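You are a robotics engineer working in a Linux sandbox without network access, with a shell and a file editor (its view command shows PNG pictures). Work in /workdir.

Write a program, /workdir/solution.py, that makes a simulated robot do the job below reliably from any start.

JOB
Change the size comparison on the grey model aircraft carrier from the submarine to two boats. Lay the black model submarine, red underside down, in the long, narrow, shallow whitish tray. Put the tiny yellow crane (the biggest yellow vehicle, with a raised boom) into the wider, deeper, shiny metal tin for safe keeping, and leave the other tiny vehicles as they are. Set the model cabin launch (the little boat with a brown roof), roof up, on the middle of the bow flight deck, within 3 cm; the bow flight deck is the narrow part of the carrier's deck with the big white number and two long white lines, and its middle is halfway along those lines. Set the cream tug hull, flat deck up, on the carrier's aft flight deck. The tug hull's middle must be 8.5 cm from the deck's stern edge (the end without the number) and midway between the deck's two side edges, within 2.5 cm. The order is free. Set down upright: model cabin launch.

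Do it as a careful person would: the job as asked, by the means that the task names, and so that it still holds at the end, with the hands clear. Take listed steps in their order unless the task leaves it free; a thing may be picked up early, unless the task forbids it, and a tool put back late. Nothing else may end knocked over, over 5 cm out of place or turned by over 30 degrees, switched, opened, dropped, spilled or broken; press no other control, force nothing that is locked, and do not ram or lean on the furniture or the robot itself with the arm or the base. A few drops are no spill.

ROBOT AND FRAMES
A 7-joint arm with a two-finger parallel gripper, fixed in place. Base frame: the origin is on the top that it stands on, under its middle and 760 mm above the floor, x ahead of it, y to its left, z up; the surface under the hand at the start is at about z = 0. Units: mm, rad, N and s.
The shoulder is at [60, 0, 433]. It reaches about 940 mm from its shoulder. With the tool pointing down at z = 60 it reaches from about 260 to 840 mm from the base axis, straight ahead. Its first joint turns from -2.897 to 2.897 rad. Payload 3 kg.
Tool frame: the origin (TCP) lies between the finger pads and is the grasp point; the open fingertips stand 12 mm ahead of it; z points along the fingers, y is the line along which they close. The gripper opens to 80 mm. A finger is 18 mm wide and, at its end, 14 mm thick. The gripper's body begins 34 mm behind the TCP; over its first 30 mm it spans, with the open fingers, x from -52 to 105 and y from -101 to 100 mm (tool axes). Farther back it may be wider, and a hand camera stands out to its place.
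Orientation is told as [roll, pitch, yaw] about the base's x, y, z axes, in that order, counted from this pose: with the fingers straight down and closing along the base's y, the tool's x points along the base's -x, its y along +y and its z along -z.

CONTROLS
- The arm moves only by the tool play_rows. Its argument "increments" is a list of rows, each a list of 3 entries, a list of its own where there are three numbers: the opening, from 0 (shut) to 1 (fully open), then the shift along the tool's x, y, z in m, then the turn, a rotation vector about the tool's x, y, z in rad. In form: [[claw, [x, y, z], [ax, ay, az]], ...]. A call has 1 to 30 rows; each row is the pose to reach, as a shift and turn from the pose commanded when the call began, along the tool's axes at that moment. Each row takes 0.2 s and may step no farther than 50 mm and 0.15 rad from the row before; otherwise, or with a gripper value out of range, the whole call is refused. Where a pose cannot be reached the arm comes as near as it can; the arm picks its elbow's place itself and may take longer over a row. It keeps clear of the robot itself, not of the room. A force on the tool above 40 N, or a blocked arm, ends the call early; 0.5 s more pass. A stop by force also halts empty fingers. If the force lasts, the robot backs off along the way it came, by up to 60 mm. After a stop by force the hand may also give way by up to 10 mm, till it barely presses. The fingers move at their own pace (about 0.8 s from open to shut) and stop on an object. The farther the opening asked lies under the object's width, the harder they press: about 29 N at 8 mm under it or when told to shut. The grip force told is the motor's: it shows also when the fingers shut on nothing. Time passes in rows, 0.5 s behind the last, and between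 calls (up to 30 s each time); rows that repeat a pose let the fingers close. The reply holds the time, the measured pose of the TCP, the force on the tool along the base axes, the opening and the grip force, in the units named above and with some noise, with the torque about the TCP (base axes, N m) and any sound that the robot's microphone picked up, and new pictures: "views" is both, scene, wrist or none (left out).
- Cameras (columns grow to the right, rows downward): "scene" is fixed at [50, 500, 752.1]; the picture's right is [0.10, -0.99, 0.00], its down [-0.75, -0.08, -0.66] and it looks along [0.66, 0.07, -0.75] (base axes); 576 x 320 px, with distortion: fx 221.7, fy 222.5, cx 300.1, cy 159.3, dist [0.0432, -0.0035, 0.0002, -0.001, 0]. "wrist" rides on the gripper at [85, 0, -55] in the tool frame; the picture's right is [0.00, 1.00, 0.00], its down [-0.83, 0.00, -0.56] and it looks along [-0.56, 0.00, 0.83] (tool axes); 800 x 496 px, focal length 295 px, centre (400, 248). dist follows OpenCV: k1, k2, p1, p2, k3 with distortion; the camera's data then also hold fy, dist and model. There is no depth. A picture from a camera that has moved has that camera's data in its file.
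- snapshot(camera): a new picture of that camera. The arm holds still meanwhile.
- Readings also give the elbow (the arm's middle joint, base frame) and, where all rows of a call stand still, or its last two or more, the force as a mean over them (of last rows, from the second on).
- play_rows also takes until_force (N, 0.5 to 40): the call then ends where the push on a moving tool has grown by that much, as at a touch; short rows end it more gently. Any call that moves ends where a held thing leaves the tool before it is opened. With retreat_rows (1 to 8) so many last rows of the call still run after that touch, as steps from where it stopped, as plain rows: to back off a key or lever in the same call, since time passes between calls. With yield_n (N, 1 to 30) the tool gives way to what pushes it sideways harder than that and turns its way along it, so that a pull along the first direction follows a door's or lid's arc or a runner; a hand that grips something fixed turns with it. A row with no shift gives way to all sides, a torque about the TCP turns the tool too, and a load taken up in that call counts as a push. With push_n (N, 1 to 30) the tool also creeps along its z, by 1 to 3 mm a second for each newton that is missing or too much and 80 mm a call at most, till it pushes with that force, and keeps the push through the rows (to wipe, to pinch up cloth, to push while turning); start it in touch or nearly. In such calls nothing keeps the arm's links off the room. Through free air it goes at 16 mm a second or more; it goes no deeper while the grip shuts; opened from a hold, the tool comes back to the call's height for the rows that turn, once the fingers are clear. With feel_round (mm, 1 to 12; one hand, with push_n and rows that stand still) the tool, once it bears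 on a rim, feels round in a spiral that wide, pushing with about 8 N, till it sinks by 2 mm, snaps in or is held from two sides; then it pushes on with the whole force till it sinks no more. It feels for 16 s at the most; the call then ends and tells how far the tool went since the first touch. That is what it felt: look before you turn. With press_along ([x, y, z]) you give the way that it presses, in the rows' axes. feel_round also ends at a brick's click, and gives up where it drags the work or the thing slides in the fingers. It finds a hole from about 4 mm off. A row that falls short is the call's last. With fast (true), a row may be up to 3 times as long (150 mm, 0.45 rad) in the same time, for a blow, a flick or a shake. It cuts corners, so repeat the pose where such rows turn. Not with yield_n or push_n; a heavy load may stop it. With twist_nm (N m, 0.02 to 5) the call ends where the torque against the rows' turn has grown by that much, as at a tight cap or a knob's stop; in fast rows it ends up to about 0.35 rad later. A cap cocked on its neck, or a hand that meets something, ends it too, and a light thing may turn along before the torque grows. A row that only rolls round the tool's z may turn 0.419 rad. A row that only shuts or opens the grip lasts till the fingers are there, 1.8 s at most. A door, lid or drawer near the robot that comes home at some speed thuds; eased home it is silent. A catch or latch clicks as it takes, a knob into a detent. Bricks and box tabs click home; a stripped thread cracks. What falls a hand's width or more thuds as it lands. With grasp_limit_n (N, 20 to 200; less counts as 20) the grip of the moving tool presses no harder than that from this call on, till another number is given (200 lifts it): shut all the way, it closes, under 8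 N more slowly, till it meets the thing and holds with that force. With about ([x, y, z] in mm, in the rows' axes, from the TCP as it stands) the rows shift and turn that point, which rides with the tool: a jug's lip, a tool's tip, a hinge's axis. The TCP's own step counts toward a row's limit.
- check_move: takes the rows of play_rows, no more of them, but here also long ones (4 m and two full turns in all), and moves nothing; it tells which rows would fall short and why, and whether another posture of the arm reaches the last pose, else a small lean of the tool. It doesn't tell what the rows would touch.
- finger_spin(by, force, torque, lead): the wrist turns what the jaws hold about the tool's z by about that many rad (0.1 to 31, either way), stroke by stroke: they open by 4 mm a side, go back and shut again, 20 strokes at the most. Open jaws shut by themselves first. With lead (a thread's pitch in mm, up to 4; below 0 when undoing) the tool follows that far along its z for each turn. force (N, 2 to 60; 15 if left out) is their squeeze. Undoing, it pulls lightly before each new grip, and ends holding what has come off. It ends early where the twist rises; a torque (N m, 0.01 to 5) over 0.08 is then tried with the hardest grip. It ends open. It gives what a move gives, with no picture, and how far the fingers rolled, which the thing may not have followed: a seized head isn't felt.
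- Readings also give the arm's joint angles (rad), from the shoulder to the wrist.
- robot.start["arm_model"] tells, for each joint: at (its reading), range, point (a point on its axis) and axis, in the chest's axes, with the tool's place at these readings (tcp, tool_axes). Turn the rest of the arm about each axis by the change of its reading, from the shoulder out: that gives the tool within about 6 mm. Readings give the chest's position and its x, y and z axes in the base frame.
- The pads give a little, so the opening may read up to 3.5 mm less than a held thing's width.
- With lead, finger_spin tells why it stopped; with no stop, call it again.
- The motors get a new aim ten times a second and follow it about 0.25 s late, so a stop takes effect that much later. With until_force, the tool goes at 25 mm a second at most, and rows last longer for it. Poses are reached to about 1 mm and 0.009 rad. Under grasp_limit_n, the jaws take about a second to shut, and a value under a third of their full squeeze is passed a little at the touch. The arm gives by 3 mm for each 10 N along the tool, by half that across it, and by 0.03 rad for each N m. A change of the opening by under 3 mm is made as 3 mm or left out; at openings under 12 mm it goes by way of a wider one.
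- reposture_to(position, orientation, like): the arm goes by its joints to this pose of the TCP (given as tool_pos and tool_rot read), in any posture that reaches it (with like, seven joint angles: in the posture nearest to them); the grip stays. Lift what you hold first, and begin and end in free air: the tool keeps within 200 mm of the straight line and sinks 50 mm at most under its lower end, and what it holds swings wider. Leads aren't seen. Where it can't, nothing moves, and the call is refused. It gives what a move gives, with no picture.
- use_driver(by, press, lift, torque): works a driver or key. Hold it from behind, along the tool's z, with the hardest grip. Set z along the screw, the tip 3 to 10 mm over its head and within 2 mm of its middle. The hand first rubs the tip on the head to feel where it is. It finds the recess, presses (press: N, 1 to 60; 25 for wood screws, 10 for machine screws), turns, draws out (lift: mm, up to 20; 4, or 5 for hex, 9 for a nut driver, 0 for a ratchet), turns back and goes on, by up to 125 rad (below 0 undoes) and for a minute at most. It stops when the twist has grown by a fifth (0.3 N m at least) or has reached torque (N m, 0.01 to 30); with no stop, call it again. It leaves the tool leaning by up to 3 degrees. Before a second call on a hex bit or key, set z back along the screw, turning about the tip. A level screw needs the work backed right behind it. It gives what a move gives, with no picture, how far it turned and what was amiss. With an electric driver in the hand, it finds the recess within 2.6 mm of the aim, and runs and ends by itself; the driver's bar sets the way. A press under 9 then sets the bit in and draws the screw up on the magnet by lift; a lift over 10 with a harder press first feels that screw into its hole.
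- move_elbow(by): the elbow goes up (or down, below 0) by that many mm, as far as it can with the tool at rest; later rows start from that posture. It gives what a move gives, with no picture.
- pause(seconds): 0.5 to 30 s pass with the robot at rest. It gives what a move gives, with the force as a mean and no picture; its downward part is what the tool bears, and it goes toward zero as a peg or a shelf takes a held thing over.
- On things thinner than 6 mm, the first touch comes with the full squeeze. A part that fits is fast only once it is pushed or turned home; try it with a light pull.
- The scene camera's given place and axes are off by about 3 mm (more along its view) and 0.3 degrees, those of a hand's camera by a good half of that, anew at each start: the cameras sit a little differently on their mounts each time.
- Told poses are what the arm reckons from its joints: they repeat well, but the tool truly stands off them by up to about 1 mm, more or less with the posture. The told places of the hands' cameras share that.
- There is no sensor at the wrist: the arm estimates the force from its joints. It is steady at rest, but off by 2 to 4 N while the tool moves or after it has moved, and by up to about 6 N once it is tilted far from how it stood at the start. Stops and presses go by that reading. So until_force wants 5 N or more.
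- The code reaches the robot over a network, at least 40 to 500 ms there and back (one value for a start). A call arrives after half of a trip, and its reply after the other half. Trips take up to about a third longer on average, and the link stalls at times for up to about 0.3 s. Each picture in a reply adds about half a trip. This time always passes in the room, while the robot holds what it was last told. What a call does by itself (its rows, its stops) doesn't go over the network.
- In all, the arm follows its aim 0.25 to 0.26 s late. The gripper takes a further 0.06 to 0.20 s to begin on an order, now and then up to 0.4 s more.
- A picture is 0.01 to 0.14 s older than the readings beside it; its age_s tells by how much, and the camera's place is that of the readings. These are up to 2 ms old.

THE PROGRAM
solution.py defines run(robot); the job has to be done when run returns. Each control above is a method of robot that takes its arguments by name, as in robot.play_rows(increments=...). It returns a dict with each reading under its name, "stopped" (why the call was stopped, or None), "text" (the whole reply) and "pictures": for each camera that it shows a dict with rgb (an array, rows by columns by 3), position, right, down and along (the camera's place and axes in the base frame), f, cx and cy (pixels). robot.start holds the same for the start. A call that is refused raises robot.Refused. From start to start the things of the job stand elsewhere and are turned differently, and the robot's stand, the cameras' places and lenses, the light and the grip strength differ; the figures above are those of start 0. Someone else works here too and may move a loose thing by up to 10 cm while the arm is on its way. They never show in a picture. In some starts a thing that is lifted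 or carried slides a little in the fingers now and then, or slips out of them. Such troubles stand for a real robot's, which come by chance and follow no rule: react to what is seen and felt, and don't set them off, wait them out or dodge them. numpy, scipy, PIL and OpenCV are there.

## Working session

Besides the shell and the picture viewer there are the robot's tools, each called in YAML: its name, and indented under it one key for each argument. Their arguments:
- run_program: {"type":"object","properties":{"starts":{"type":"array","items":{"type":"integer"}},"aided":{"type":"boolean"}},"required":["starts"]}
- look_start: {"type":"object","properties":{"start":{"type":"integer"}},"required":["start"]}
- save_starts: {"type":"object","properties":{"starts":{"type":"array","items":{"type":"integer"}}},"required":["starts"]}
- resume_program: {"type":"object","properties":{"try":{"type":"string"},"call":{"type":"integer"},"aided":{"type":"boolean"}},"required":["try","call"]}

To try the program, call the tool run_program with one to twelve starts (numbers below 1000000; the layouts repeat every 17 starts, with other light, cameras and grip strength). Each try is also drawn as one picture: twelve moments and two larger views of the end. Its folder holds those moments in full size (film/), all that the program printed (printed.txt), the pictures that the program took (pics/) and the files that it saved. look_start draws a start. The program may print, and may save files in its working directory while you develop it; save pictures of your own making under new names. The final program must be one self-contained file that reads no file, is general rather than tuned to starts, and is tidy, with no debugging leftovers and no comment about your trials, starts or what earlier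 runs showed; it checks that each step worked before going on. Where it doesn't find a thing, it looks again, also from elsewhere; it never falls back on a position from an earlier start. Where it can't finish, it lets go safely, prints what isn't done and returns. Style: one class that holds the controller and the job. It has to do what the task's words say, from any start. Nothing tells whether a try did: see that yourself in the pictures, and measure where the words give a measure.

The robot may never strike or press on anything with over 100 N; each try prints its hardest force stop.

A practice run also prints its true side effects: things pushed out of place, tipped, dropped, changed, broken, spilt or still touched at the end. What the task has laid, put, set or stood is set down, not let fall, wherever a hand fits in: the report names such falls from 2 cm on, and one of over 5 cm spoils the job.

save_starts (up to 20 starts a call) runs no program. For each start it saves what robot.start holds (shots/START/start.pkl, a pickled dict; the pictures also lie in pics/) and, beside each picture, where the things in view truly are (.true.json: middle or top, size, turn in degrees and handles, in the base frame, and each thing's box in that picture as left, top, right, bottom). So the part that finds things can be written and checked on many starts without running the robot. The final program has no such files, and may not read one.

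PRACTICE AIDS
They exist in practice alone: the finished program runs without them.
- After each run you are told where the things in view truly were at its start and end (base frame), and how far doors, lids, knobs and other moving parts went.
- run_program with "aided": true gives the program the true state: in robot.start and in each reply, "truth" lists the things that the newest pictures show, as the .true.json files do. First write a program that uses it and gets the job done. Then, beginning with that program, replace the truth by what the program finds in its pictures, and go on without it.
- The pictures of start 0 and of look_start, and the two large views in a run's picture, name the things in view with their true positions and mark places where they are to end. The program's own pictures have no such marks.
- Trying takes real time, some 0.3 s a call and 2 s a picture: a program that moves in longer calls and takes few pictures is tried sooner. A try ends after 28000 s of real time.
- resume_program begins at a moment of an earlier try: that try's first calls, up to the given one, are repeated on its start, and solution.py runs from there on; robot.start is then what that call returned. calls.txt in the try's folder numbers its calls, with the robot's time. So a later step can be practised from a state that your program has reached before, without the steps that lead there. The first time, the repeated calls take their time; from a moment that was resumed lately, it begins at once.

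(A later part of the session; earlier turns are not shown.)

```bash
cd /workdir/dev; sed -n 255,640p final.py
```

```text
        for swivel in (0.0, 0.7, -0.7):
            joints = self.posture(pose, swivel)
            if joints is not None:
                room = np.minimum(joints - self.joint_range[:, 0], self.joint_range[:, 1] - joints)
                room[3:5] = min(room[3] + 0.15, joints[3] - 0.72), 1.5 - abs(joints[4])
                if room.min() > 0:
                    least = min(least, 150 * np.sum(np.maximum(0.3 - room, 0) ** 1.5) + 6 * abs(swivel))
            if least < 8 or (joints is None and norm(pose[:2] - self.centre) > 600):
                break
        return least

    # ------------------------------------------------------------------------------------------ the room

    def relief(self, margin, without=(), ground=0.0):
        """A height map of the known things, each grown by a margin, in cells of 2 mm."""
        things = [(name, place) for name, place in self.places.items() if name not in without]
        things += [('vehicle', place) for place in self.vehicles]
        solids = [(place[2] + solid[4], place, solid) for name, place in things for solid in SOLIDS[name]]
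        relief = np.full((1100, 1100), ground, np.float32)
        for top, place, (x0, x1, y0, y1, _) in sorted(solids, key=lambda solid: solid[0]):
            corners = placed(place, box(x0 - margin, x1 + margin, y0 - margin, y1 + margin, 0, 0)[[0, 2, 6, 4]])
            cells = np.int32(np.round((corners[:, :2] + 1100) * 8))
            cv2.fillConvexPoly(relief, cells, float(max(top, ground)), shift=4)
        return relief

    @staticmethod
    def heights(relief, points):
        cells = np.clip(np.round((points[:, :2] + 1100) / 2).astype(int), 0, 1099)
        return relief[cells[:, 1], cells[:, 0]]

    def clearance(self, relief, pose, points):
        """How far the tool may sink from a pose until one of these points of it meets the relief."""
        points = points @ attitude(pose).T + pose[:3]
        return np.min(points[:, 2] - self.heights(relief, points))

    @staticmethod
    def fingers(opening):
        one = FINGER + [0, opening / 2, 0]
        return np.vstack([one, one * [1, -1, 1]])

    def covers(self, name, point):
        """Whether a point lies over the base of a known thing."""
        if name not in self.places:
            return False
        x, y, _ = within(self.places[name], point)
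        x0, x1, y0, y1, _ = SOLIDS[name][0]
        return x0 < x < x1 and y0 < y < y1

    def support(self, point):
        """The height of the deck, the bench or a floor at a point; not a number on the carrier's plinth."""
        if self.covers('carrier', point):
            on_deck = cv2.pointPolygonTest(DECK[:, :2].copy(), within(self.places['carrier'], point)[:2].tolist(), True)
            return DECK_Z if on_deck > -3 else np.nan
        return FLOOR_Z if self.covers('tray', point) or self.covers('tin', point) else 0.0

    def perch(self, name):
        """The height at which a thing's middle rests, given that it may lie across a wall of the tray or the tin."""
        relief, place = self.relief(0, set(self.places) - {'tray', 'tin'}), self.places[name]
        aft, fore = (np.linspace(0.02, 0.8, 40) * end for end in SOLIDS[name][0][:2])
        aft_z, fore_z = (self.heights(relief, placed(place, np.outer(along, [1, 0, 0]))) for along in (aft, fore))
        return np.max((np.outer(aft_z, fore) - np.outer(aft, fore_z)) / (fore - aft[:, None]))

    def sweep(self, corners):
        """Close poses from corner to corner, in arcs round the arm's base."""
        polar = np.array([np.r_[self.azimuth(pose), norm(pose[:2] - self.centre), pose[2:]] for pose in corners])
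        legs = np.diff(corners, axis=0)
        along = np.r_[0, np.cumsum(np.maximum(norm(legs[:, :2], axis=1) / 10, norm(legs[:, 3:], axis=1) / 0.06) + 1e-6)]
        at = np.linspace(0, along[-1], int(along[-1]) + 2)
        path = np.stack([np.interp(at, along, column) for column in polar.T], 1)
        path[:, :2] = self.centre + path[:, 1:2] * np.c_[np.cos(path[:, 0]), np.sin(path[:, 0])]
        return path

    def drawn_in(self, pose, lean):
        """A pose moved to the arm's easy reach, with a share of its lean."""
        out = pose[:2] - self.centre
        return np.r_[self.centre + out * np.clip(norm(out), 470, 600) / norm(out), pose[2], pose[3:5] * lean, pose[5]]

    def route(self, start, end, load):
        """A way between two poses that is easy on the joints and keeps just clear above all things."""
        relief = self.relief(12, [load.name] if load else [], CLUTTER_Z)
        fingers = self.fingers(max(self.opening, self.state['gripper_width'], 36))
        points = np.vstack([HAND, fingers] + (load.parts if load else []))
        ways = []
        for extra, lean in ((0, None), (4, 1), (10, 0)):
            between = [] if lean is None else [self.drawn_in(start, lean), self.drawn_in(end, lean)]
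            path = self.sweep([start] + between + [end])
            z = path[:, 2]
            z += [max((12 if load else 25) - self.clearance(relief, pose, points), 0) for pose in path]
            i = 0
            while i < len(z) - 1:  # stretch the heights taut over their peaks
                j = i + 1 + np.argmax((z[i + 1:] - z[i]) / np.arange(1, len(z) - i))
                z[i:j + 1] = np.linspace(z[i], z[j], j - i + 1)
                i = j
            ways.append((extra + max([min(self.strain(pose), 100) for pose in path[3:-2:4]], default=0), path))
            if ways[-1][0] < 10:
                break
        return [start, *min(ways, key=lambda way: way[0])[1], end]

    # ------------------------------------------------------------------------------------------ motion

    @staticmethod
    def paced(corners, step):
        """One pose for each row along the corners, with a half step at both ends."""
        legs = np.diff(corners, axis=0)
        lengths = np.maximum(norm(legs[:, :3], axis=1) / step, norm(legs[:, 3:], axis=1) / 0.105)
        along = np.r_[0, np.cumsum(lengths + 1e-9)]
        count = int(np.ceil(along[-1]))
        at = np.r_[np.arange(count) + 0.5, count] * along[-1] / count
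        return list(np.stack([np.interp(at, along, column) for column in np.transpose(corners)], 1))

    def rows(self, poses):
        now = self.here()
        axes, rows, turn = attitude(now), [], np.zeros(3)
        for pose in poses:
            short_way = Rotation.from_matrix(axes.T @ attitude(pose)).as_rotvec()
            long_way = short_way * (1 - 2 * np.pi / max(norm(short_way), 1e-6))
            turn = long_way if norm(long_way - turn) < norm(short_way - turn) - 1 else short_way
            rows.append([self.opening / 80, ((pose[:3] - now[:3]) @ axes / 1000).tolist(), turn.tolist()])
        return rows

    def in_reach(self, poses):
        some = np.unique(np.linspace(0, len(poses) - 1, 30).round().astype(int))
        return 'every row is in reach' in self.robot.check_move(increments=self.rows([poses[i] for i in some]))['text']

    def arrived(self, pose):
        off = self.here() - pose
        return norm(off[:3]) < 8 and np.abs(wrap(off[3:])).max() < 0.06

    def play(self, poses, **options):
        """Goes through the poses; tells whether it came to the last one without a stop."""
        for first in range(0, len(poses), 26):
            part = poses[first:first + 26]
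            self.state = self.robot.play_rows(increments=self.rows(part), **options)
            if self.load and not self.holds():
                self.expect_below(self.load.name)
                self.load = None
                raise RuntimeError('it slipped out of the fingers')
            if self.state['stopped'] or not self.arrived(part[-1]):
                return False
        return True

    def holds(self):
        lost = 'left the tool' in str(self.state['stopped'])
        return not lost and self.state['gripper_width'] > WIDTHS[self.load.name][0] / 2

    def expect_below(self, name):
        """Takes the spot under the hand as the first place to look for a thing."""
        now = self.here()
        self.places[name] = np.r_[now[:2], np.nan_to_num(self.support(now)), self.places[name][3]]

    def shift(self, pose, step, **options):
        return self.play(self.paced([self.here(), pose], step), **options)

    def lower(self, pose, step):
        """Goes down to a pose until it touches something; gives the height left over."""
        for _ in range(2):  # the arm's own estimate of the force can feign a touch, but hardly twice
            if self.shift(pose, step, until_force=6.5) or self.here()[2] - pose[2] < 1.5:
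                break
        return self.here()[2] - pose[2]

    def rise(self, height):
        return self.shift(self.here() + height * UP, 12)

    def travel(self, pose):
        if self.play(self.paced(self.route(self.here(), pose, self.load), 30 if self.load else 42)):
            return
        if not self.state['stopped'] and not self.load:
            self.unwind(pose)
        if not self.arrived(pose):
            raise RuntimeError('the arm did not get there')

    def unwind(self, pose):
        """Comes to a pose by way of a change of posture, made high above all things."""
        joints, high = np.array(self.state['joint angles']) * [1, 1, 1, 1, 0.95, 0.9, 0.95], np.r_[self.here()[:2], 340]
        for _ in range(30):  # the wrist may be at the end of its range, so shoulder and elbow alone lift the hand
            tool, turn, points, axes = self.forward(joints)
            joints[[0, 1, 3]] += 0.25 * np.linalg.pinv(np.cross(axes, tool - points)[[0, 1, 3]].T) @ (high - tool)
        self.change_posture(np.r_[tool, Rotation.from_matrix(turn * [-1, 1, -1]).as_euler('xyz')], joints)
        above = pose + max(340 - pose[2], 0) * UP
        self.change_posture(above, self.posture(above))
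        self.play(self.paced(self.route(self.here(), pose, None), 42))

    def change_posture(self, pose, joints):
        like = {} if joints is None else {'like': joints.tolist()}
        self.state = self.robot.reposture_to(position=pose[:3].tolist(), orientation=wrap(pose[3:]).tolist(), **like)

    def set_opening(self, opening, **options):
        self.opening = min(opening, 80.0)
        self.state = self.robot.play_rows(increments=[[self.opening / 80, [0, 0, 0], [0, 0, 0]]] * 2, **options)

    # ------------------------------------------------------------------------------------------ pictures

    def snapshot(self):
        """A new view from the wrist camera: log colours, the camera's place and the pixels free of the hand."""
        picture = self.robot.snapshot(camera='wrist')['pictures']['wrist']
        axes = np.array([picture['right'], picture['down'], picture['along']], float)
        view = SimpleNamespace(log=cv2.GaussianBlur(np.log(np.float32(picture['rgb']) + 25), (0, 0), 0.7),
                               eye=np.array(picture['position']) + axes.T @ CAMERA_AXES @ self.camera_offset,
                               axes=axes, f=picture['f'], middle=np.array([picture['cx'], picture['cy']]) - 0.5)
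        free = np.zeros(view.log.shape[:2], np.uint8)
        free[2:-22, 2:-2] = 1
        shades = [(shade + [0, self.state['gripper_width'] / 2, 0]) * [1, side, 1]
                  for shade in FINGER_SHADES for side in (1, -1)]
        for shade in shades + (self.load.parts if self.load else []):
            pixels = self.project(self.from_tool(view, self.camera_offset), shade)
            cv2.fillConvexPoly(free, cv2.convexHull(np.int32(pixels.round())), 0)
        view.free = cv2.erode(free, np.ones((5, 5), np.uint8))
        self.view = view
        return view

    @staticmethod
    def from_tool(view, offset):
        """The same view in the tool's frame."""
        return SimpleNamespace(**{**vars(view), 'eye': CAMERA_AT + offset, 'axes': CAMERA_AXES})

    @staticmethod
    def project(view, points):
        rays = (points - view.eye) @ view.axes.T
        return rays[..., :2] / np.maximum(rays[..., 2:], 1.0) * view.f + view.middle

    @staticmethod
    def sample(image, pixels):
        values = cv2.remap(image, np.float32(pixels).reshape(-1, *pixels.shape[-2:]), None, cv2.INTER_LINEAR)
        return values.reshape(pixels.shape[:-1] + image.shape[2:])

    def rectified(self, view, low, shape, grain, z):
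        """The view's log colours and free pixels as seen from straight above, on the level z."""
        ys, xs = np.mgrid[:shape[0], :shape[1]] * grain
        pixels = np.float32(self.project(view, np.stack([xs + low[0], ys + low[1], np.full(shape, z)], -1)))
        log = cv2.GaussianBlur(view.log, (0, 0), max(0.5 * grain * view.f / max(view.eye[2] - z, 50), 0.3))
        free = cv2.remap(view.free, pixels, None, cv2.INTER_NEAREST)
        return cv2.remap(log, pixels, None, cv2.INTER_LINEAR), cv2.erode(free, np.ones((3, 3), np.uint8))

    def edges_near(self, view, pixels, normals, tints, reach):
        """How far along each normal the likeliest edge of that tint lies, and its strength from 0 to 1."""
        steps = np.arange(-reach - 1, reach + 1.01, 0.5)
        profile = self.sample(view.log, pixels[:, None] + steps[:, None] * normals[:, None])
        drop = np.einsum('nsc,nc->ns', profile[:, :-2] - profile[:, 2:], tints)
        peak = (drop[:, 1:-1] >= drop[:, :-2]) & (drop[:, 1:-1] >= drop[:, 2:])
        merit = peak * np.sqrt(np.maximum(drop[:, 1:-1], 0)) * np.exp(-0.5 * (steps[2:-2] / reach) ** 2)
        best = merit.argmax(1) + 1
        before, top, after = (drop[np.arange(len(best)), best + k] for k in (-1, 0, 1))
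        between = np.clip(0.5 * (before - after) / np.minimum(before - 2 * top + after, -1e-6), -0.5, 0.5)
        return steps[best + 1] + 0.5 * between, (merit.max(1) > 0) * top ** 2 / (top ** 2 + 0.025 ** 2)

    @staticmethod
    def robust_step(slope, gaps, strength, reach):
        """The change of the unknowns that closes most of the gaps to the edges."""
        step = np.zeros(slope.shape[1])
        for scale in (1, 0.6, 0.35, 0.3):
            weight = strength / (1 + ((gaps - slope @ step) / (scale * reach)) ** 2) ** 2
            weighted = slope.T * weight
            step = np.linalg.solve(weighted @ slope + 0.02 * np.eye(len(step)), weighted @ gaps)
        return step

    def camera_offset_in(self, views):
        """How far the camera sits off its told place, from the seams of the fully open fingers."""
        view = SimpleNamespace(**{**vars(views[0]), 'log': np.mean([view.log for view in views], 0)})
        points = np.vstack([seam * [1, side, 1] for seam in FINGER_SEAMS for side in (1, -1)])
        told = self.from_tool(view, 0)
        pixels = self.project(told, points)
        runs = (pixels[13::14] - pixels[::14]) * [[1], [-1], [1], [-1]]
        normals = np.repeat(runs[:, ::-1] * [1, -1] / norm(runs, axis=1)[:, None], 14, 0)
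        offsets = np.mgrid[-8:8.1:0.5, -5:5.1:0.5, -9:9.1:0.5].reshape(3, -1).T
        pixels = self.project(told, points - offsets[:, None])
        pad, metal = (self.sample(view.log.mean(2), pixels + side * normals) for side in (-2, 2))
        offset = offsets[np.tanh((metal - pad) / 0.6).reshape(-1, 4, 14).mean(2).min(1).argmax()]
        for reach in (3, 2):
            pixels = self.project(told, points - offset)
            gaps, strength = self.edges_near(view, pixels, normals, np.tile(TINTS['dark'], (len(points), 1)), reach)
            slope = np.stack([((self.project(told, points - offset - nudge) - pixels) * normals).sum(1) * 10
                              for nudge in 0.1 * np.eye(3)], 1)
            offset = offset + self.robust_step(slope, gaps, strength, reach)
        return offset

    # ------------------------------------------------------------------------------------------ models in pictures

    def outline(self, parts, place, view, gap):
        """Points along the parts' outlines in a view, with their outward normals in pixels and their tints."""
        found = []
        for tint, corners in parts:
            pixels = np.float32(self.project(view, placed(place, corners)))
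            order = np.arange(len(DECK)) if corners is DECK else cv2.convexHull(pixels, returnPoints=False)[:, 0]
            if cv2.contourArea(pixels[order], oriented=True) < 0:
                order = order[::-1]
            order = np.r_[order, order[0]]
            runs = np.diff(pixels[order], axis=0)
            lengths = norm(runs, axis=1) + 1e-6
            along = np.r_[0, np.cumsum(lengths)]
            count = int(np.clip(along[-1] / gap, 12, 400))
            at = (np.arange(count) + 0.5) * along[-1] / count
            side = np.searchsorted(along, at) - 1
            points = np.stack([np.interp(at, along, column) for column in corners[order].T], 1)
            normals = runs[side, ::-1] * [1, -1] / lengths[side, None]
            found.append(np.c_[points, normals, np.tile(TINTS[tint], (count, 1))])
        return np.split(np.vstack(found), [3, 5], axis=1)

    def fit_outline(self, parts, place, view, reaches):
        """Moves an outline onto the edges in a view; gives its place and the share of it that lies on edges."""
        nudges = np.array([[1, 0, 0, 0], [0, 1, 0, 0], [0, 0, 0, 0.02]])
        for reach in reaches:
            points, normals, tints = self.outline(parts, place, view, 3)
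            zoom = np.clip(200 / norm(placed(place, points) - view.eye, axis=1, keepdims=True), 1, 3)
            pixels = self.project(view, placed(place, points))
            slope = np.stack([((self.project(view, placed(place + 0.1 * nudge, points)) - pixels) * normals).sum(1)
                              for nudge in nudges], 1) * 10 / zoom
            gaps, strength = self.edges_near(view, pixels, normals * zoom, tints, reach)
            seen = self.sample(view.free, pixels)
            step = self.robust_step(slope, gaps, strength * seen, reach)
            place = place + step @ nudges
        on_edge = strength * seen * np.exp(-0.5 * ((gaps - slope @ step) / 0.8) ** 2)
        return place, on_edge.sum() / max(seen.sum(), min(0.6 * len(seen), 150))

    def template(self, name):
        """Points of a thing, the evidence wanted at each as a complex number, and how often that turns in one turn."""
        if name == 'submarine':
            body = skin([(-40, 24, -6, 6, 9, 9), (52, 66, -5, 5, 9, 9)], 4)  # without the bright masts
            planes = box(-61, -58, -7, 7, 9, 9)
            wanted = np.repeat([0.6 / len(body), 0.4j / len(planes)], [len(body), len(planes)])
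            return np.vstack([body, planes]), wanted, 0
        above = SimpleNamespace(eye=[0, 0, 1e5], axes=np.diag([1, 1, -1]), f=1e5 / SIGHTS[name].grain, middle=0)
        points, normals, _ = self.outline(OUTLINES['deck' if name == 'carrier' else name], np.zeros(4), above, 1)
        spin = 2 if name in ('tray', 'tin') else 1
        return points, (normals @ [1, 1j]) ** spin / len(points), spin

    @staticmethod
    def evidence(name, log):
        """What each pixel tells for a template: darkness and redness for the submarine, else the edges' direction."""
        if name == 'submarine':
            contrast = log - cv2.medianBlur(np.uint8(log * 44), 31) / np.float32(44)
            red = cv2.dilate(contrast @ np.float32(TINTS['red']), np.ones((3, 3)))
            return np.tanh(contrast @ np.float32(TINTS['dark']) / 0.4) + 1j * np.tanh(red / 0.3)
        dy, dx = np.gradient(cv2.GaussianBlur(log, (0, 0), 0.7), axis=(0, 1))
        if name in ('tray', 'tin'):  # squaring doubles the angle, so that the side of an edge doesn't count
            edges = np.mean((dx + 1j * dy) ** 2, 2)
            return edges / (np.abs(edges) + 0.04 ** 2)
        edges = -(dx + 1j * dy) @ np.float32(TINTS[OUTLINES['deck' if name == 'carrier' else name][0][0]])
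        return edges / np.hypot(np.abs(edges), 0.04)

    def rough_places(self, name, views, low, high, z):
        """Places on the level z where the views bear out a thing's template, as (score, place) with the best first."""
        grain, (points, wanted, spin) = SIGHTS[name].grain, self.template(name)
        shape = tuple(np.ceil((high - low) / grain).astype(int)[::-1])
        field, seen = np.zeros(shape, np.complex64), np.zeros(shape, np.float32)
        for view in views:
            log, free = self.rectified(view, low, shape, grain, z + np.median(points[:, 2]))
            field += free * self.evidence(name, log)
            seen += free
        field /= np.maximum(seen, 1)
        radius = int(norm(points[:, :2], axis=1).max() / grain) + 2
        span = np.pi if name in ('tray', 'tin', 'launch') else 2 * np.pi
        best, headings = np.zeros(shape, np.float32), np.zeros(shape)
        for heading in np.linspace(0, span, int(span * radius / 2) + 4, endpoint=False):
            cells = np.round(points @ turn_z(heading).T / grain).astype(int) + radius
            kernel = np.zeros((2 * radius + 1,) * 2, np.complex64)
            np.add.at(kernel, (cells[:, 1], cells[:, 0]), wanted * np.exp(1j * spin * heading))
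            score = sum(cv2.filter2D(part(field).copy(), -1, part(kernel).copy(), borderType=cv2.BORDER_CONSTANT)
                        for part in (np.real, np.imag))
            headings[score > best] = heading
            best = np.maximum(best, score)
        ys, xs = np.nonzero((best == maximum_filter(best, 7)) & (best > 0.25))
        return [(best[y, x], np.array([low[0] + x * grain, low[1] + y * grain, z, headings[y, x]]))
                for y, x in sorted(zip(ys, xs), key=lambda cell: -best[cell])]

    def yellow_spots(self, view, low, high, z):
        """Places of small yellow things on the level z."""
        grain = SIGHTS['crane'].grain
        log, free = self.rectified(view, low, tuple(((high - low) / grain).astype(int)[::-1]), grain, z + 6)
        yellow, brown = log @ np.float32(TINTS['yellow']), log @ np.float32(TINTS['brown'])
        mask = np.uint8((yellow > 0.4) & (brown < 0.3 * yellow) & (free > 0))
        _, _, stats, middles = cv2.connectedComponentsWithStats(cv2.morphologyEx(mask, cv2.MORPH_OPEN, np.ones((5, 5))))
        return [np.r_[low + middle * grain, z, 0] for middle, area in zip(middles[1:], stats[1:, 4] * grain ** 2)
                if 15 < area < 600]

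    def paint_match(self, name, place, view):
        """A function of place and roll: the net area in mm2 where the thing's colours match the view, and its share."""
        half = 75 if name == 'submarine' else 20
        corners = self.project(view, placed(place, box(-half, half, -26, 26, 0, 34)))
        low = np.floor(corners.min(0))
        size = np.int32(2 * np.clip(corners.max(0) - low, 4, 500)).tolist()
        log, free = (cv2.warpAffine(image, np.c_[2 * np.eye(2), -2 * low], size) for image in (view.log, view.free))
        if not free.any():
            return lambda *_: (0.0, 0.0)
        if name == 'crane':
            yellow = log @ np.float32(TINTS['yellow'])
            usual, most = np.percentile(yellow[free > 0], (50, 99))
```

```bash
cd /workdir/dev; sed -n 640,1000p final.py
```

```text
            usual, most = np.percentile(yellow[free > 0], (50, 99))
            enough = np.clip(0.33 * (most - usual), 0.22, 0.45)  # glare makes all yellow paler
            fits, least = {'yellow': np.tanh(2.2 * (yellow - usual - enough) / enough)}, [80]
        else:
            axis = placed(place, np.linspace((-30, 0, HULL_RADIUS), (25, 0, HULL_RADIUS), 20))
            hull = np.median(self.sample(view.log, self.project(view, axis)) @ TINTS['dark'])
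            usual = min(np.median(colours @ TINTS['dark']) for colours in (view.log[::8, ::8], log[free > 0][::8]))
            red = log @ np.float32(TINTS['red'])
            red = np.tanh((red - np.median(red[free > 0]) - 0.15) / 0.07)
            dark = np.tanh((log @ np.float32(TINTS['dark']) - np.clip(hull - 0.45, usual + 0.15, usual + 0.3)) / 0.15)
            fits, least = {'red': red, 'dark': np.minimum(dark, -red), 'bright': np.minimum(-dark, 0.5)}, [20, 300]
        layers = np.stack([0 * free, *fits.values()]) * free
        pixel_area = (norm(view.eye - place[:3]) / view.f / 2) ** 2
        pivot = np.array([0, 0, HULL_RADIUS])

        def match(at, roll=0.0):
            turn = Rotation.from_euler('x', roll).as_matrix()
            parts = [(tint, placed(at, (points - pivot) @ turn.T + pivot)) for tint, points in PAINT[name]]
            label = np.zeros(free.shape, np.uint8)
            for tint, points in sorted(parts, key=lambda part: -norm(part[1].mean(0) - view.eye)):
                hull_pixels = cv2.convexHull(np.int32(np.round((self.project(view, points) - low) * 32)))
                cv2.fillConvexPoly(label, hull_pixels, 1 + list(fits).index(tint), shift=4)
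            ys, xs = np.nonzero(label)
            net, seen = (np.bincount(label[ys, xs], values, 3)[1:] * pixel_area
                         for values in (layers[label[ys, xs], ys, xs], free[ys, xs]))
            seen = np.maximum(seen[:len(least)], least)
            return net.sum(), np.average(net[:len(least)] / seen, weights=np.maximum(seen, seen[-1]))
        return match

    def fit_crane(self, place, view):
        """Shifts and turns the crane's model until it covers the most yellow."""
        match = self.paint_match('crane', place, view)
        best = match(place)
        for size in (1, 0.5, 0.25):
            for _ in range(8):
                tries = [place + sign * size * step for step in np.diag([2, 2, 0, 0.3])[[0, 1, 3]] for sign in (1, -1)]
                result, nearby = max(((match(at), at) for at in tries), key=lambda found: found[0])
                if result <= best:
                    break
                best, place = result, nearby
        return place, best[1]

    def measure_roll(self, place, view, step):
        """The submarine's roll, from its sail and its red parts, and how well its colours match at that roll."""
        match = self.paint_match('submarine', place, view)
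        (_, share), roll = max((match(place, roll), roll) for roll in np.radians(np.arange(-140, 141, step)))
        return roll - np.clip(0.2 * roll, -0.23, 0.23), share  # blur makes the red seem wider than it is

    def refine(self, name, place, view):
        """The best place for a thing near a guess, and its score from 0 to 1."""
        if name == 'crane':
            return self.fit_crane(place, view)
        place, score = self.fit_outline(OUTLINES[name], place, view, (6, 4, 3, 2, 2))
        if name == 'submarine':
            score *= np.clip(self.measure_roll(place, view, 20)[1] / 0.7, 0, 1)
        return place, score

    def best_fit(self, name, place, view, nudges):
        """The best fit from several nearby guesses, since lines and shadows lie close beside the true edges."""
        guesses = [np.r_[placed(place, [along, side, 0]), place[3] + turn] for along, side, turn in nudges]
        return max((self.refine(name, guess, view) for guess in guesses), key=lambda fit: fit[1])

    def dullness(self, name, place, views):
        """For the tray, how much darker its floor would look at this place than the whitest things of an overview."""
        if name != 'tray' or len(views) == 1:
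            return 0.0
        floor, gaps = placed(place, skin([(-80, 80, -20, 20, FLOOR_Z, FLOOR_Z)], 5)), []
        for view in views:
            pixels = self.project(view, floor)
            if self.sample(view.free, pixels).mean() > 0.7:
                whitest = np.percentile(view.log[::3, ::3, 2], 99)
                gaps.append(whitest - np.percentile(self.sample(view.log, pixels)[:, 2], 85))
        return np.clip(np.median(gaps or [0.3]), 0, 0.3)

    def search(self, name, views, middle, half):
        """Places round a middle where a thing may be, as (score, place) with the best first."""
        size = np.abs(SOLIDS[name][0][:2]).max()
        low, high = middle[:2] - half - size, middle[:2] + half + size
        rough = []
        for z in {'carrier': [DECK_Z], 'tray': [0.0], 'tin': [0.0]}.get(name, [0.0, DECK_Z]):
            if name == 'crane':
                peaks = [(0, spot) for view in views for spot in self.yellow_spots(view, low, high, z)]
            else:
                peaks = self.rough_places(name, views, low, high, z)
            peaks = [(score, place) for score, place in peaks if 150 < norm(place[:2] - self.centre) < 920]
            if name in TARGETS:
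                peaks = [(score, np.r_[place[:2], self.support(place), place[3]]) for score, place in peaks
                         if abs(self.support(place) - z) <= FLOOR_Z]
            elif name != 'carrier':
                peaks = [(score, place) for score, place in peaks if not self.covers('carrier', place)]
                peaks = sorted(peaks[:60], key=lambda peak: self.dullness(name, peak[1], views) - peak[0])
            rough += peaks[:{'crane': 30, 'submarine': 3, 'carrier': 2}.get(name, 5)]
        found = []
        for rough_score, guess in rough:
            axis = placed(guess, np.linspace((-size, 0, 0), (size, 0, 0), 9))
            showing = [view for view in views if self.sample(view.free, self.project(view, axis)).mean() > 0.5]
            fits = []
            for view in sorted(showing, key=lambda view: norm(view.eye - guess[:3]))[:2]:
                start = guess
                if name == 'carrier':
                    start, _ = self.fit_outline(OUTLINES['deck'], guess, view, (10, 6, 3, 2))
                fits.append(self.best_fit(name, start, view, NUDGES[name] + WIDER_NUDGES.get(name, [])))
            place, score = max(fits, key=lambda fit: fit[1], default=(guess, 0))
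            found.append((score if name in ('crane', 'submarine', 'carrier') else (score + rough_score) / 2, place))
        return sorted(found, key=lambda match: self.dullness(name, match[1], views) - match[0])

    # ------------------------------------------------------------------------------------------ finding things

    def view_pose(self, point, distance, heading, pitch):
        """The pose that has a point in the middle of the picture, or else beside the load."""
        ray = ([0.35, -0.3, 1] if self.load else [0, 0, 1]) @ CAMERA_AXES
        ahead = attitude([0, 0, 0, 0, pitch, heading]) @ (CAMERA_AT + distance * ray)
        return self.pose(point[:3] - ahead, 0, pitch, heading)

    def go_and_look(self, pose):
        if not self.load:
            self.opening = 80.0
        self.travel(pose)
        if not self.load and self.state['gripper_width'] < 79:
            self.set_opening(80.0)
        return self.snapshot()

    def look_at(self, name, point, from_elsewhere):
        """A view of a place from as straight above as the arm allows, the carrier lying across the picture."""
        relief, now, options = self.relief(15, ground=CLUTTER_Z), self.here(), []
        points = np.vstack([HAND, self.fingers(80)] + (self.load.parts if self.load else []))
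        for turn in np.radians([-45, 0, 45, 90, 135, 180]):
            for pitch in (CAMERA_PLUMB, 0.4, 0.2, 0, -0.2):
                pose = self.view_pose(point, SIGHTS[name].distance, self.azimuth(point) + turn, pitch)
                pose[2] += max(25 - self.clearance(relief, pose, points), 0)
                swing = abs(pose[5] - now[5])
                cost = self.strain(pose) + 40 * (CAMERA_PLUMB - pitch) + 4 * swing
                cost += 60 * (from_elsewhere and swing < 0.7)
                cost += 30 * (name == 'carrier') * abs(np.cos(pose[5] - point[3]))
                options.append((cost, pose))
        cost, pose = min(options, key=lambda option: option[0])
        if cost == np.inf:
            pose = self.view_pose(self.drawn_in(np.r_[point[:3], 0, 0, 0], 0), 400, self.azimuth(point), 0.2)
        return self.go_and_look(pose)

    def look_round(self, azimuths, turn):
        """Takes views of the whole bench from high above."""
        self.overview = []
        for azimuth in np.radians(azimuths):
            below = np.r_[self.centre + 540 * np.array([np.cos(azimuth), np.sin(azimuth)]), 0]
            self.overview.append(self.go_and_look(self.view_pose(below, 470, azimuth + turn, CAMERA_PLUMB)))

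    def search_overview(self, name):
        found = self.search(name, self.overview, np.array([480.0, 0]), np.array([400, 850]))
        found = [place for score, place in found if score >= WORTH_A_LOOK * SIGHTS[name].seen]
        return [place for i, place in enumerate(found) if all(norm((place - better)[:2]) > 40 for better in found[:i])]

    def search_deck(self, name):
        found = self.search(name, [self.view], self.places['carrier'], 280)
        return [place for score, place in found if score >= WORTH_A_LOOK * SIGHTS[name].seen and place[2] == DECK_Z]

    def guesses(self, name):
        """Places to look at for a thing, and whether from a new side: where it was, on the deck, then anywhere."""
        if name in self.places:
            yield self.places[name], False
            yield self.places[name], True
        if self.load:
            return
        if name in TARGETS:
            self.locate('carrier')
            yield from ((place, False) for place in self.search_deck(name)[:1])
        yield from ((place, False) for place in self.search_overview(name)[:2])
        self.look_round((100, 65, 30, -5, -40), np.pi / 4)
        yield from ((place, True) for place in self.search_overview(name)[:3])

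    def locate(self, name):
        """Finds a thing and measures its place in a view that has it near the middle."""
        sight = SIGHTS[name]
        for guess, from_elsewhere in self.guesses(name):
            for again in (False, True):
                view = self.look_at(name, guess, from_elsewhere and not again)
                score, place = (self.search(name, [view], guess, 130) + [(0, guess)])[0]
                centred, guess = norm(place[:3] - guess[:3]) < 40, place
                if centred and score >= sight.found:
                    self.note(name, place)
                    return
                if centred or score < WORTH_A_LOOK * sight.seen:
                    break
        raise LookupError(f'the {name} is nowhere to be seen')

    def note(self, name, place):
        """Keeps a thing's place, with what else the last view tells about handling it."""
        if name in TARGETS and name in self.places and norm(place[:3] - self.places[name][:3]) > 15:
            self.blocked_grips.clear()
            self.missed.discard(name)
        self.places[name] = place
        if name == 'submarine':
            self.submarine_roll = self.measure_roll(place, self.view, 4)[0]
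        if name == 'crane' and place[2] == DECK_Z:
            carrier = self.places['carrier']
            self.vehicles = [np.r_[spot[:3], carrier[3]]
                             for spot in self.yellow_spots(self.view, place[:2] - 200, place[:2] + 200, DECK_Z)
                             if self.support(spot) == DECK_Z and norm(spot[:2] - place[:2]) > 9
                             and norm(DECK_PATCHES - within(carrier, spot)[:2], axis=1).min() > 9]

    def track(self, name):
        """Measures a thing's place anew in the last view; tells whether it is still about where it was."""
        before = self.places[name]
        place, score = self.best_fit(name, before, self.view, NUDGES[name])
        turn = wrap(2 * (place[3] - before[3])) / 2
        there = score >= SIGHTS[name].seen and norm(place[:2] - before[:2]) < 10 and abs(turn) < 0.25
        if there and name != 'carrier':  # a part of the carrier tells its place less well than the whole
            self.places[name] = np.r_[place[:3], before[3] + turn]
        return there

    def survey(self):
        """Measures the camera's mount and finds all things roughly."""
        self.look_round((-15, 15, 45, 75), np.pi / 2)
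        self.camera_offset = self.camera_offset_in(self.overview)
        for view in self.overview:
            view.eye += view.axes.T @ CAMERA_AXES @ self.camera_offset
        for name in ('carrier', 'tray', 'tin', 'tug', 'launch'):
            for place in self.search_overview(name)[:1]:
                self.places[name] = place
        self.locate('carrier')
        for name in ('submarine', 'crane'):
            for place in self.search_deck(name)[:1]:
                self.note(name, place)

    # ------------------------------------------------------------------------------------------ plans

    def grasp_pose(self, place, grip, flip, pitch):
        pose = self.pose(placed(place, [grip.along, 0, 0]), 0, pitch, place[3] + grip.turn + flip)
        return pose + UP * (grip.tip + FINGERTIP * np.cos(pitch) + 9 * abs(np.sin(pitch)) - (1 if pitch else 0))

    def carried(self, pose, place, goal):
        """The tool's pose once a thing that it took at one place stands at another."""
        return self.pose(placed(goal, within(place, pose)), pose[3], pose[4], pose[5] + goal[3] - place[3])

    @staticmethod
    def as_load(name, place, grasp):
        """A thing in the fingers, with points of its parts in the tool's frame."""
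        parts = [(placed(place, skin([solid[:4] + (0, solid[4])], 6)) - grasp[:3]) @ attitude(grasp)
                 for solid in SOLIDS[name]]
        return SimpleNamespace(name=name, place=place, grasp=grasp, parts=parts)

    def bare_spots(self, name):
        """Plain places on the bench, between the known things, where a thing can be put down for a new grip."""
        known = np.vstack([placed(place, box(*SOLIDS[thing][0][:4], 0, 0)) for thing, place in self.places.items()])
        bench, relief = cv2.convexHull(np.float32(known[:, :2])), self.relief(10, [name])
        x0, x1, y0, y1, _ = SOLIDS[name][0]
        area, spots = skin([(x0 - 12, x1 + 12, y0 - 28, y1 + 28, 0, 0)], 3), []
        for azimuth, radius, turn in product(np.radians(range(-60, 100, 3)), range(330, 631, 30), range(4)):
            spot = np.r_[self.centre + radius * np.array([np.cos(azimuth), np.sin(azimuth)]), 0, turn * np.pi / 4]
            points = placed(spot, area)
            if cv2.pointPolygonTest(bench, spot[:2].tolist(), False) < 0 or self.heights(relief, points).any():
                continue
            for view in self.overview:
                pixels = self.project(view, points)
                if self.sample(view.free, pixels).all():
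                    colours = self.sample(view.log, pixels)
                    unevenness = np.percentile(np.abs(colours - np.median(colours, 0)), 99.5)
                    spots.append((spot, 100 * unevenness + 0.02 * norm(spot[:2] - self.places[name][:2])))
        return sorted(spots, key=lambda spot: spot[1])[:4]

    def goals(self, name, target):
        """Free places where a thing may end at its target, each with a cost."""
        if target == 'bench':
            return [(spot + [0, 0, 0, flip], cost) for spot, cost in self.bare_spots(name) for flip in (0, np.pi)]
        base = self.places[target]
        if target != 'carrier':
            turns = (0, np.pi) if target == 'tray' else np.arange(8) * np.pi / 4
            return [(np.r_[base[:2], FLOOR_Z, base[3] + turn], 2 * abs(np.sin(turn))) for turn in turns]
        turns = np.radians([0, -20, 20, -40, 40, -60, 60] if name == 'launch' else [0])
        goals = [(np.r_[placed(base, DECK_GOALS[name] - [aft, 0, 0]), base[3] + flip + turn], 1.2 * aft + 9 * abs(turn))
                 for flip in (0, np.pi) for turn in turns for aft in ((0, 6) if name == 'launch' else (0,))]
        relief, bottom = self.relief(1, [name]), skin([SOLIDS[name][0][:4] + (0, 0)], 4)
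        return [(goal, cost) for goal, cost in goals if self.heights(relief, placed(goal, bottom)).max() <= DECK_Z]

    def reliefs(self, without):
        """Height maps for the hand's body, for the fingers, and for the fingers with room to spare."""
        return np.maximum(self.relief(4, without), self.relief(0)), self.relief(1, without), self.relief(4, without)

    def crowding(self, reliefs, pose, opening):
        """A cost that grows as the hand comes near other things; infinite where it would touch them."""
        for_hand, for_fingers, roomy = reliefs
        fingers = self.fingers(opening)
        room = self.clearance(for_hand, pose, HAND)
        if room < 4 or self.clearance(for_fingers, pose, fingers) < -1.5:
            return np.inf
        lowest = pose[2] + (HAND @ attitude(pose)[2]).min()
        return max(15 - room, 0) + 0.7 * max(CLUTTER_Z - lowest, 0) + 10 * (self.clearance(roomy, pose, fingers) < -1.5)

    def plan(self, name, target, dearest):
        """The easiest way to take a thing and set it down at a target, as (grip, flip, pitch, goal), or None."""
        place, goals = self.places[name], self.goals(name, target)
        at_start = self.reliefs([name])
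        at_end = at_start[:1] + self.reliefs([name, target])[1:] if target == 'tray' else at_start  # a tight fit
        takes = sorted((grip.cost + 20 * abs(pitch), grip, flip, pitch) for grip in GRIPS[name]
                       for flip in (0, np.pi) for pitch in PITCHES if (name, grip) not in self.blocked_grips)
        options = []
        for cost, grip, flip, pitch in takes:
            bound = options[7][0] if len(options) > 7 else dearest
            if cost > bound:
                break
            grasp = self.grasp_pose(place, grip, flip, pitch)
            cost += self.crowding(at_start, grasp, grip.opening)
            if cost < bound:
                cost += self.strain(grasp) + 0.3 * self.strain(grasp + 80 * UP)
            ends = []
            for goal, extra in goals if cost < bound else []:
                end = self.carried(grasp, place, goal)
                total = cost + extra + self.crowding(at_end, end, WIDTHS[name][1] + 5) + abs(end[5] - grasp[5])
                if total < bound:
                    ends.append((total + self.strain(end), grasp, end, (grip, flip, pitch, goal)))
            options += [end for end in sorted(ends, key=lambda end: end[0])[:2] if end[0] < bound]
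            options.sort(key=lambda option: option[0])
        for _, grasp, end, choice in options[:8]:
            there = self.paced(self.route(self.here(), grasp + 80 * UP, None), 60)
            across = self.paced(self.route(grasp, end, self.as_load(name, place, grasp)), 60)
            if self.in_reach(there[::4] + [grasp + 80 * UP, grasp] + across[::3] + [end]):
                return choice
        return None

    # ------------------------------------------------------------------------------------------ handling

    def check_room(self, name, pose):
        if self.clearance(self.relief(1, [name]), pose, HAND) < 0:
            raise RuntimeError('the hand has no room as things stand now')

    def pick(self, name, grip, flip, pitch):
        """Comes down on a thing in stages, measuring it anew at each, and takes it."""
        self.opening = grip.opening
        self.travel(self.grasp_pose(self.places[name], grip, flip, pitch) + 80 * UP)
        for height, step in ((32, 5), (0, 4), (None, None)):
            self.snapshot()
            if not self.track(name) and name not in self.missed:
                self.missed.add(name)  # if a look from above finds it unmoved, that look is trusted
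                raise RuntimeError('it does not show where it was')
            grasp = self.grasp_pose(self.places[name], grip, flip, pitch)
            self.check_room(name, grasp)
            if step and self.lower(grasp + height * UP, step) > 1.5:
                self.blocked_grips.add((name, grip))
                raise RuntimeError('something is in the way of the hand')
        self.set_opening(0.0, grasp_limit_n=24)
        if not WIDTHS[name][0] < self.state['gripper_width'] < WIDTHS[name][1]:
            self.blocked_grips.add((name, grip))
            self.set_opening(grip.opening)
            raise RuntimeError('the fingers did not get hold of it')
        grasp, place = self.here(), self.places[name]
        if name != 'crane':  # the fingers have drawn it to their middle and into line
            across = attitude(grasp)[:, 1]
            place = np.r_[place[:3] + across * ((grasp[:3] - place[:3]) @ across), grasp[5] - flip - grip.turn]
        self.load = self.as_load(name, place, grasp)
        if not self.shift(grasp + 35 * UP, 10):
            raise RuntimeError('it does not lift freely')

    def bring_over(self, target, goal):
        """Carries the load over its goal and makes sure of the target there; gives the goal as then measured."""
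        for _ in range(3):
            self.travel(self.carried(self.load.grasp, self.load.place, goal) + 50 * UP)
            if target == 'bench':
                return goal
            before = self.places[target]
            self.snapshot()
            seen = self.track(target)
```

```bash
cd /workdir/dev; diff final_v5.py final.py; cat r25.py; cat r26.py; cat mk.sh; cat wrap.py
```

```text
177c177
<               for turn in np.radians(np.arange(-75, 91, 15))
---
>               for turn in np.radians([0, -15, 15, -30, 30])  # squeezed end to end, it would jam or shoot out
1065c1065
<         for turn, pitch in product(np.arange(8) * np.pi / 4, (0, -0.25, 0.25, -0.4, 0.45)):
---
>         for turn, pitch in product(np.radians(range(0, 360, 15)), (0, -0.25, 0.25, -0.4, 0.45)):
1069c1069,1070
<             cost = sum(self.crowding(reliefs, end, 0) for end in ends) + 40 * (1 + cos) * abs(pitch) + 60 * cos * sin
---
>             cost = 2 * max(self.crowding(reliefs, pose, 0) for pose in np.linspace(*ends, 5))
>             cost += 40 * (1 + cos) * abs(pitch) + 60 * cos * sin
1088,1090c1089
<         options = []
<         if self.places[name][2] < DECK_Z:
<             options = [(cost + self.push_poses(*push)[0], push) for cost, push in self.ways_apart(name)]
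---
>         options = [(cost + self.push_poses(*push)[0], push) for cost, push in self.ways_apart(name)]
1100c1099
<         """Pushes that give the hand room at a thing on the bench, as (cost, (what, point, way))."""
---
>         """Pushes that give the hand room at a thing, as (cost, (what, point, way))."""
1101a1101
>         on_deck = place[2] == DECK_Z
1106c1106
<             if -WALL < gap < 45:
---
>             if -WALL < gap < 45 and not on_deck:
1111,1114c1111,1117
<         for side in np.array([[x0, 0, 0], [x1, 0, 0], [0, y0, 0], [0, y1, 0]]):
<             for length in (20, 40, 70, 100):
<                 way = -length * turn_z(place[3]) @ side / norm(side)
<                 if self.heights(reliefs[1], bottom + way).any():
---
>         for heading in np.radians(range(0, 360, 30 if name == 'crane' else 90)):
>             ahead = turn_z(heading)[:, 0]
>             behind, before = np.sort(box(x0, x1, y0, y1, 0, 0) @ ahead)[[0, -1]]
>             for length in range(20, 111, 10):
>                 way, beyond = (turn_z(place[3]) @ ahead * far for far in (length, length + before + 12))
>                 over_edge = on_deck and self.support(place[:3] + beyond) != DECK_Z
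>                 if over_edge or self.heights(reliefs[1], bottom + way).max() > on_deck * DECK_Z:
1120c1123
<                     yield 40 + cost + length / 4, (name, placed(place, side + [0, 0, 3]), way)
---
>                     yield 40 + cost + length / 4, (name, placed(place, behind * ahead + [0, 0, 3]), way)
from replay import *
from multiprocessing import Pool
from collections import Counter
import cv2,time
runs={}
for r in RUNS:
    if r[:3] in('010','011','014','016','017'): runs[int(r[9:])%17]=r
def one(n):
    L=runlog(runs[n]); j=job(n); rng=np.random.default_rng(n); out=[]
    j.overview=[view(j,e) for e in L[:4]]; e=L[5]; view(j,e); T=L[4]['truth']
    base={k:true_place(T,k) for k in('carrier','tray','tin','tug','launch','crane')}; base['stand']=np.zeros(4)
    for k in('tray','tin','tug','launch'): base[k][2]=0
    base['crane'][2]=82; C=base['carrier']
    j.vehicles=[np.r_[F.placed(C,[x,y,0]),C[3]] for x,y in((33.5,-3),(39.5,14),(67.5,10))]
    for k in range(int(sys.argv[1])):
        j.places={a:b.copy() for a,b in base.items()}; j.pushed=set(); j.staged=None; j.blocked_grips=set()
        j.places['submarine']=np.r_[base['tray'][:2],4,base['tray'][3]]
        rel=j.relief(3,['crane'])
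        while True:
            a=rng.uniform(0,7); p=base['crane']+np.r_[rng.uniform(40,100)*np.array([np.cos(a),np.sin(a)]),0,rng.uniform(-.1,.1)]
            if cv2.pointPolygonTest(F.DECK[:,:2].copy(),F.within(C,p)[:2].tolist(),True)<4: continue
            if j.heights(rel,F.placed(p,F.skin([F.SOLIDS['crane'][0][:4]+(0,0)],4))).max()<=82: break
        j.places['crane']=p.copy(); log=[]; t0=time.process_time()
        for it in range(3):
            got=None
            for target,dear in [('tin',55),('bench',110),('tin',250),('bench',250)]:
                got=j.plan('crane',target,dear)
                if got: break
            if got: log.append('%s %d %g'%(target,abs(round(np.degrees(got[0].turn))),got[0].tip)); break
            opts=[(c+j.push_poses(*pu)[0],pu) for c,pu in j.ways_apart('crane')]
            c,pu=min(opts,key=lambda o:o[0],default=(np.inf,None))
            if c==np.inf: log.append('STUCK'); break
            j.places[pu[0]][:3]+=pu[2]; log.append('push')
        out.append((n,F.within(C,p)[:2].round(),tuple(log),time.process_time()-t0))
    return out
if __name__=='__main__':
    with Pool(2) as P: R=sum(P.map(one,sorted(runs)),[])
    print(sorted(Counter(r[2] for r in R).items(),key=lambda a:-a[1]))
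    print([(r[0],r[1].tolist()) for r in R if 'STUCK' in r[2]]); print('cpu',np.percentile([r[3] for r in R],[50,90,100]))
from replay import *
from itertools import product
import r25
def setup(n,xy,turn=0.0):
    L=runlog(r25.runs[n]); j=job(n); j.overview=[view(j,e) for e in L[:4]]; view(j,L[5]); T=L[4]['truth']
    base={k:true_place(T,k) for k in('carrier','tray','tin','tug','launch','crane')}; base['stand']=np.zeros(4)
    for k in('tray','tin','tug','launch'): base[k][2]=0
    C=base['carrier']; j.vehicles=[np.r_[F.placed(C,[x,y,0]),C[3]] for x,y in((33.5,-3),(39.5,14),(67.5,10))]
    j.places=base; j.places['crane']=np.r_[F.placed(C,[*xy,0]),base['crane'][3]+turn]; return j,C
if __name__=='__main__':
  for n,xy in[(0,(-83,-11)),(1,(-52,-24)),(3,(-19,-62)),(13,(59,-15))]:
    j,C=setup(n,xy); rel=j.reliefs(['crane']); print(n,xy,'crane heading',np.degrees(F.wrap(j.places['crane'][3]-C[3])))
    print('  ways',[(round(np.degrees(F.wrap(np.arctan2(p[2][1],p[2][0])-C[3]))),round(np.linalg.norm(p[2])),j.push_poses(*p)[0]) for c,p in j.ways_apart('crane')])
    ok=[]
    for h,pt in product(range(0,360,15),(0,-15,15,-25,25,-35,35,45)):
        p=j.pose(j.places['crane'][:3]+[0,0,15+6*abs(np.radians(pt))],0,np.radians(pt),C[3]+np.radians(h))
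        if j.crowding(rel,p,0)<np.inf and j.strain(p)<np.inf: ok.append((h,pt))
    print('  shut fingers fit at it:',ok)
#!/bin/sh
cd /workdir/dev; if [ "$1" = pure ]; then cp final.py ../solution.py; else cat final.py wrap.py $1 > ../solution.py; fi
python -c "import ast;ast.parse(open('/workdir/solution.py').read())"


# ======================= development wrapper =======================
import pickle as _pk, time as _tm, sys as _sys, traceback as _tb
_NAMES = {'submarine': 'model submarine', 'crane': 'tiny crash crane', 'launch': 'model cabin launch', 'tug': 'tug hull', 'tray': 'weighing tray', 'tin': 'offcut tin'}
class _Spy:
    def __init__(s, robot):
        s.r = robot; s.start = robot.start; s.Refused = robot.Refused; s.truth = {}; s.job = None; s.log = []; s.clock = 0; s.npic = 0
        s.take(robot.start)
    def say(s, *a): print('%6.1f' % s.clock, *a, file=open('say.txt', 'a'))
    def take(s, rep):
        s.clock = rep.get('clock', s.clock)
        for t in rep.get('truth') or []:
            if 'size' not in t: continue
            key = t['name'] + ('/top' if 'top' in t else ''); old = s.truth.get(key)
            if old and s.job and s.job.load is None and 'sprue' not in key and 'tractor' not in key and np.abs(np.subtract(t.get('centre', t.get('top')), old.get('centre', old.get('top')))).max() > 3:
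                s.say('   TRUTH moved', key, old.get('centre', old.get('top')), old['yaw'], '->', t.get('centre', t.get('top')), t['yaw'], t.get('tilt'))
            s.truth[key] = t
    def __getattr__(s, k):
        f = getattr(s.r, k)
        def g(**kw):
            rep = f(**kw); s.take(rep)
            if rep.get('stopped'): s.say('   STOP', rep['stopped'][:70], rep['tool_pos'], rep['ft_force'], rep['gripper_width'], rep.get('sound'))
            elif rep.get('sound'): s.say('   SOUND', rep['sound'])
            if k == 'check_move' and 'every row is in reach' not in rep['text']: s.say('   check', rep['text'][:150].replace('\n', ';'))
            if k == 'reposture_to': s.say('   REPOSTURE', kw)
            if k == 'snapshot':
                j = s.job; fr = _sys._getframe(2); tag = []
                while fr and len(tag) < 12:
                    n = fr.f_code.co_name
                    if n in ('locate', 'pick', 'look_round', 'bring_over'): tag.append(n + ':' + str(fr.f_locals.get('target', fr.f_locals.get('name', ''))) + (':%s' % fr.f_locals.get('height') if n == 'pick' else '')); break
                    fr = fr.f_back
                s.npic += 1
                s.log.append({'tag': tag[0] if tag else '', 'pic': {a: b for a, b in rep['pictures']['wrist'].items() if a != 'rgb'}, 'state': {a: b for a, b in j.state.items() if a not in ('pictures', 'truth')},
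                              'truth': dict(s.truth), 'load': j.load and vars(j.load), 'places': {a: b.copy() for a, b in j.places.items()}, 'offset': j.camera_offset})
                _pk.dump(s.log, open('log.pkl', 'wb'))
            return rep
        return g
    def err(s, name, p):
        try:
            if name == 'carrier':
                t = s.truth['aft flight deck/top']; yaw = np.radians(t['yaw'] + 180); tp = np.r_[placed(np.r_[t['top'], yaw], [189, 2, 0]), yaw]
            elif name == 'tray':
                t = s.truth['weighing tray/top']; tp = np.r_[t['top'][:2], 0, np.radians(t['yaw'])]
            else:
                t = s.truth[_NAMES[name]]; tp = np.r_[t['centre'][:2], t['foot_top_z'][0], np.radians(t['yaw'] + {'submarine': 180, 'tug': 180, 'crane': 207}.get(name, 0))]
        except KeyError: return ''
        return 'err %s %d° tilt %s' % (within(tp, p).round(1), np.degrees(wrap(p[3] - tp[3])), t.get('tilt'))
class _Dev(CarrierJob):
    def search(s, name, views, middle, half):
        t0 = _tm.process_time(); r = super().search(name, views, middle, half)
        s.robot.say('search#%d' % s.robot.npic, name, len(views), *(['%.2f' % r[0][0], r[0][1].round(2), s.robot.err(name, r[0][1])] if r else ['none']),
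                    'rival', ['%.2f' % a for a, p in r[1:] if norm(p[:2] - r[0][1][:2]) > 15][:2], 'cpu %.1f' % (_tm.process_time() - t0))
        return r
    def track(s, name):
        p, sc = s.refine(name, s.places[name], s.view); d = norm(p[:2] - s.places[name][:2]); r = super().track(name)
        s.robot.say('track#%d' % s.robot.npic, name, r, '%.2f' % sc, 'd %.1f' % d, s.robot.err(name, p)); return r
    def note(s, name, place):
        super().note(name, place)
        if name == 'submarine': s.robot.say('   roll %d' % np.degrees(s.submarine_roll))
        if name == 'crane' and place[2] > 50: s.robot.say('   vehicles', [within(s.places['carrier'], v)[:2].round().tolist() for v in s.vehicles], 'crane', within(s.places['carrier'], place).round())
    def plan(s, name, target, dearest):
        t0 = _tm.process_time(); r = super().plan(name, target, dearest)
        s.robot.say('plan', name, target, dearest, r and (np.round(r[0], 1), round(r[1]), round(np.degrees(r[2])), r[3].round(1)), 'cpu %.1f' % (_tm.process_time() - t0)); return r
    def release(s):
        s.robot.say('release', s.here().round(1), 'w', s.state['gripper_width'], 'F', s.state['ft_force']); super().release()
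    def roll_upright(s):
        s.robot.say('ROLL_UPRIGHT'); super().roll_upright()
    def unwind(s, pose):
        s.robot.say('UNWIND', pose.round(2), s.state['text'].replace('\n', ';')[:500]); super().unwind(pose)
    def let_go(s):
        s.robot.say('LET_GO', repr(_sys.exc_info()[1]), s.load and s.load.name); super().let_go()
def run(robot):
    np.set_printoptions(suppress=True, linewidth=200)
    spy = _Spy(robot); spy.job = _Dev(spy); spy.job.run()
```

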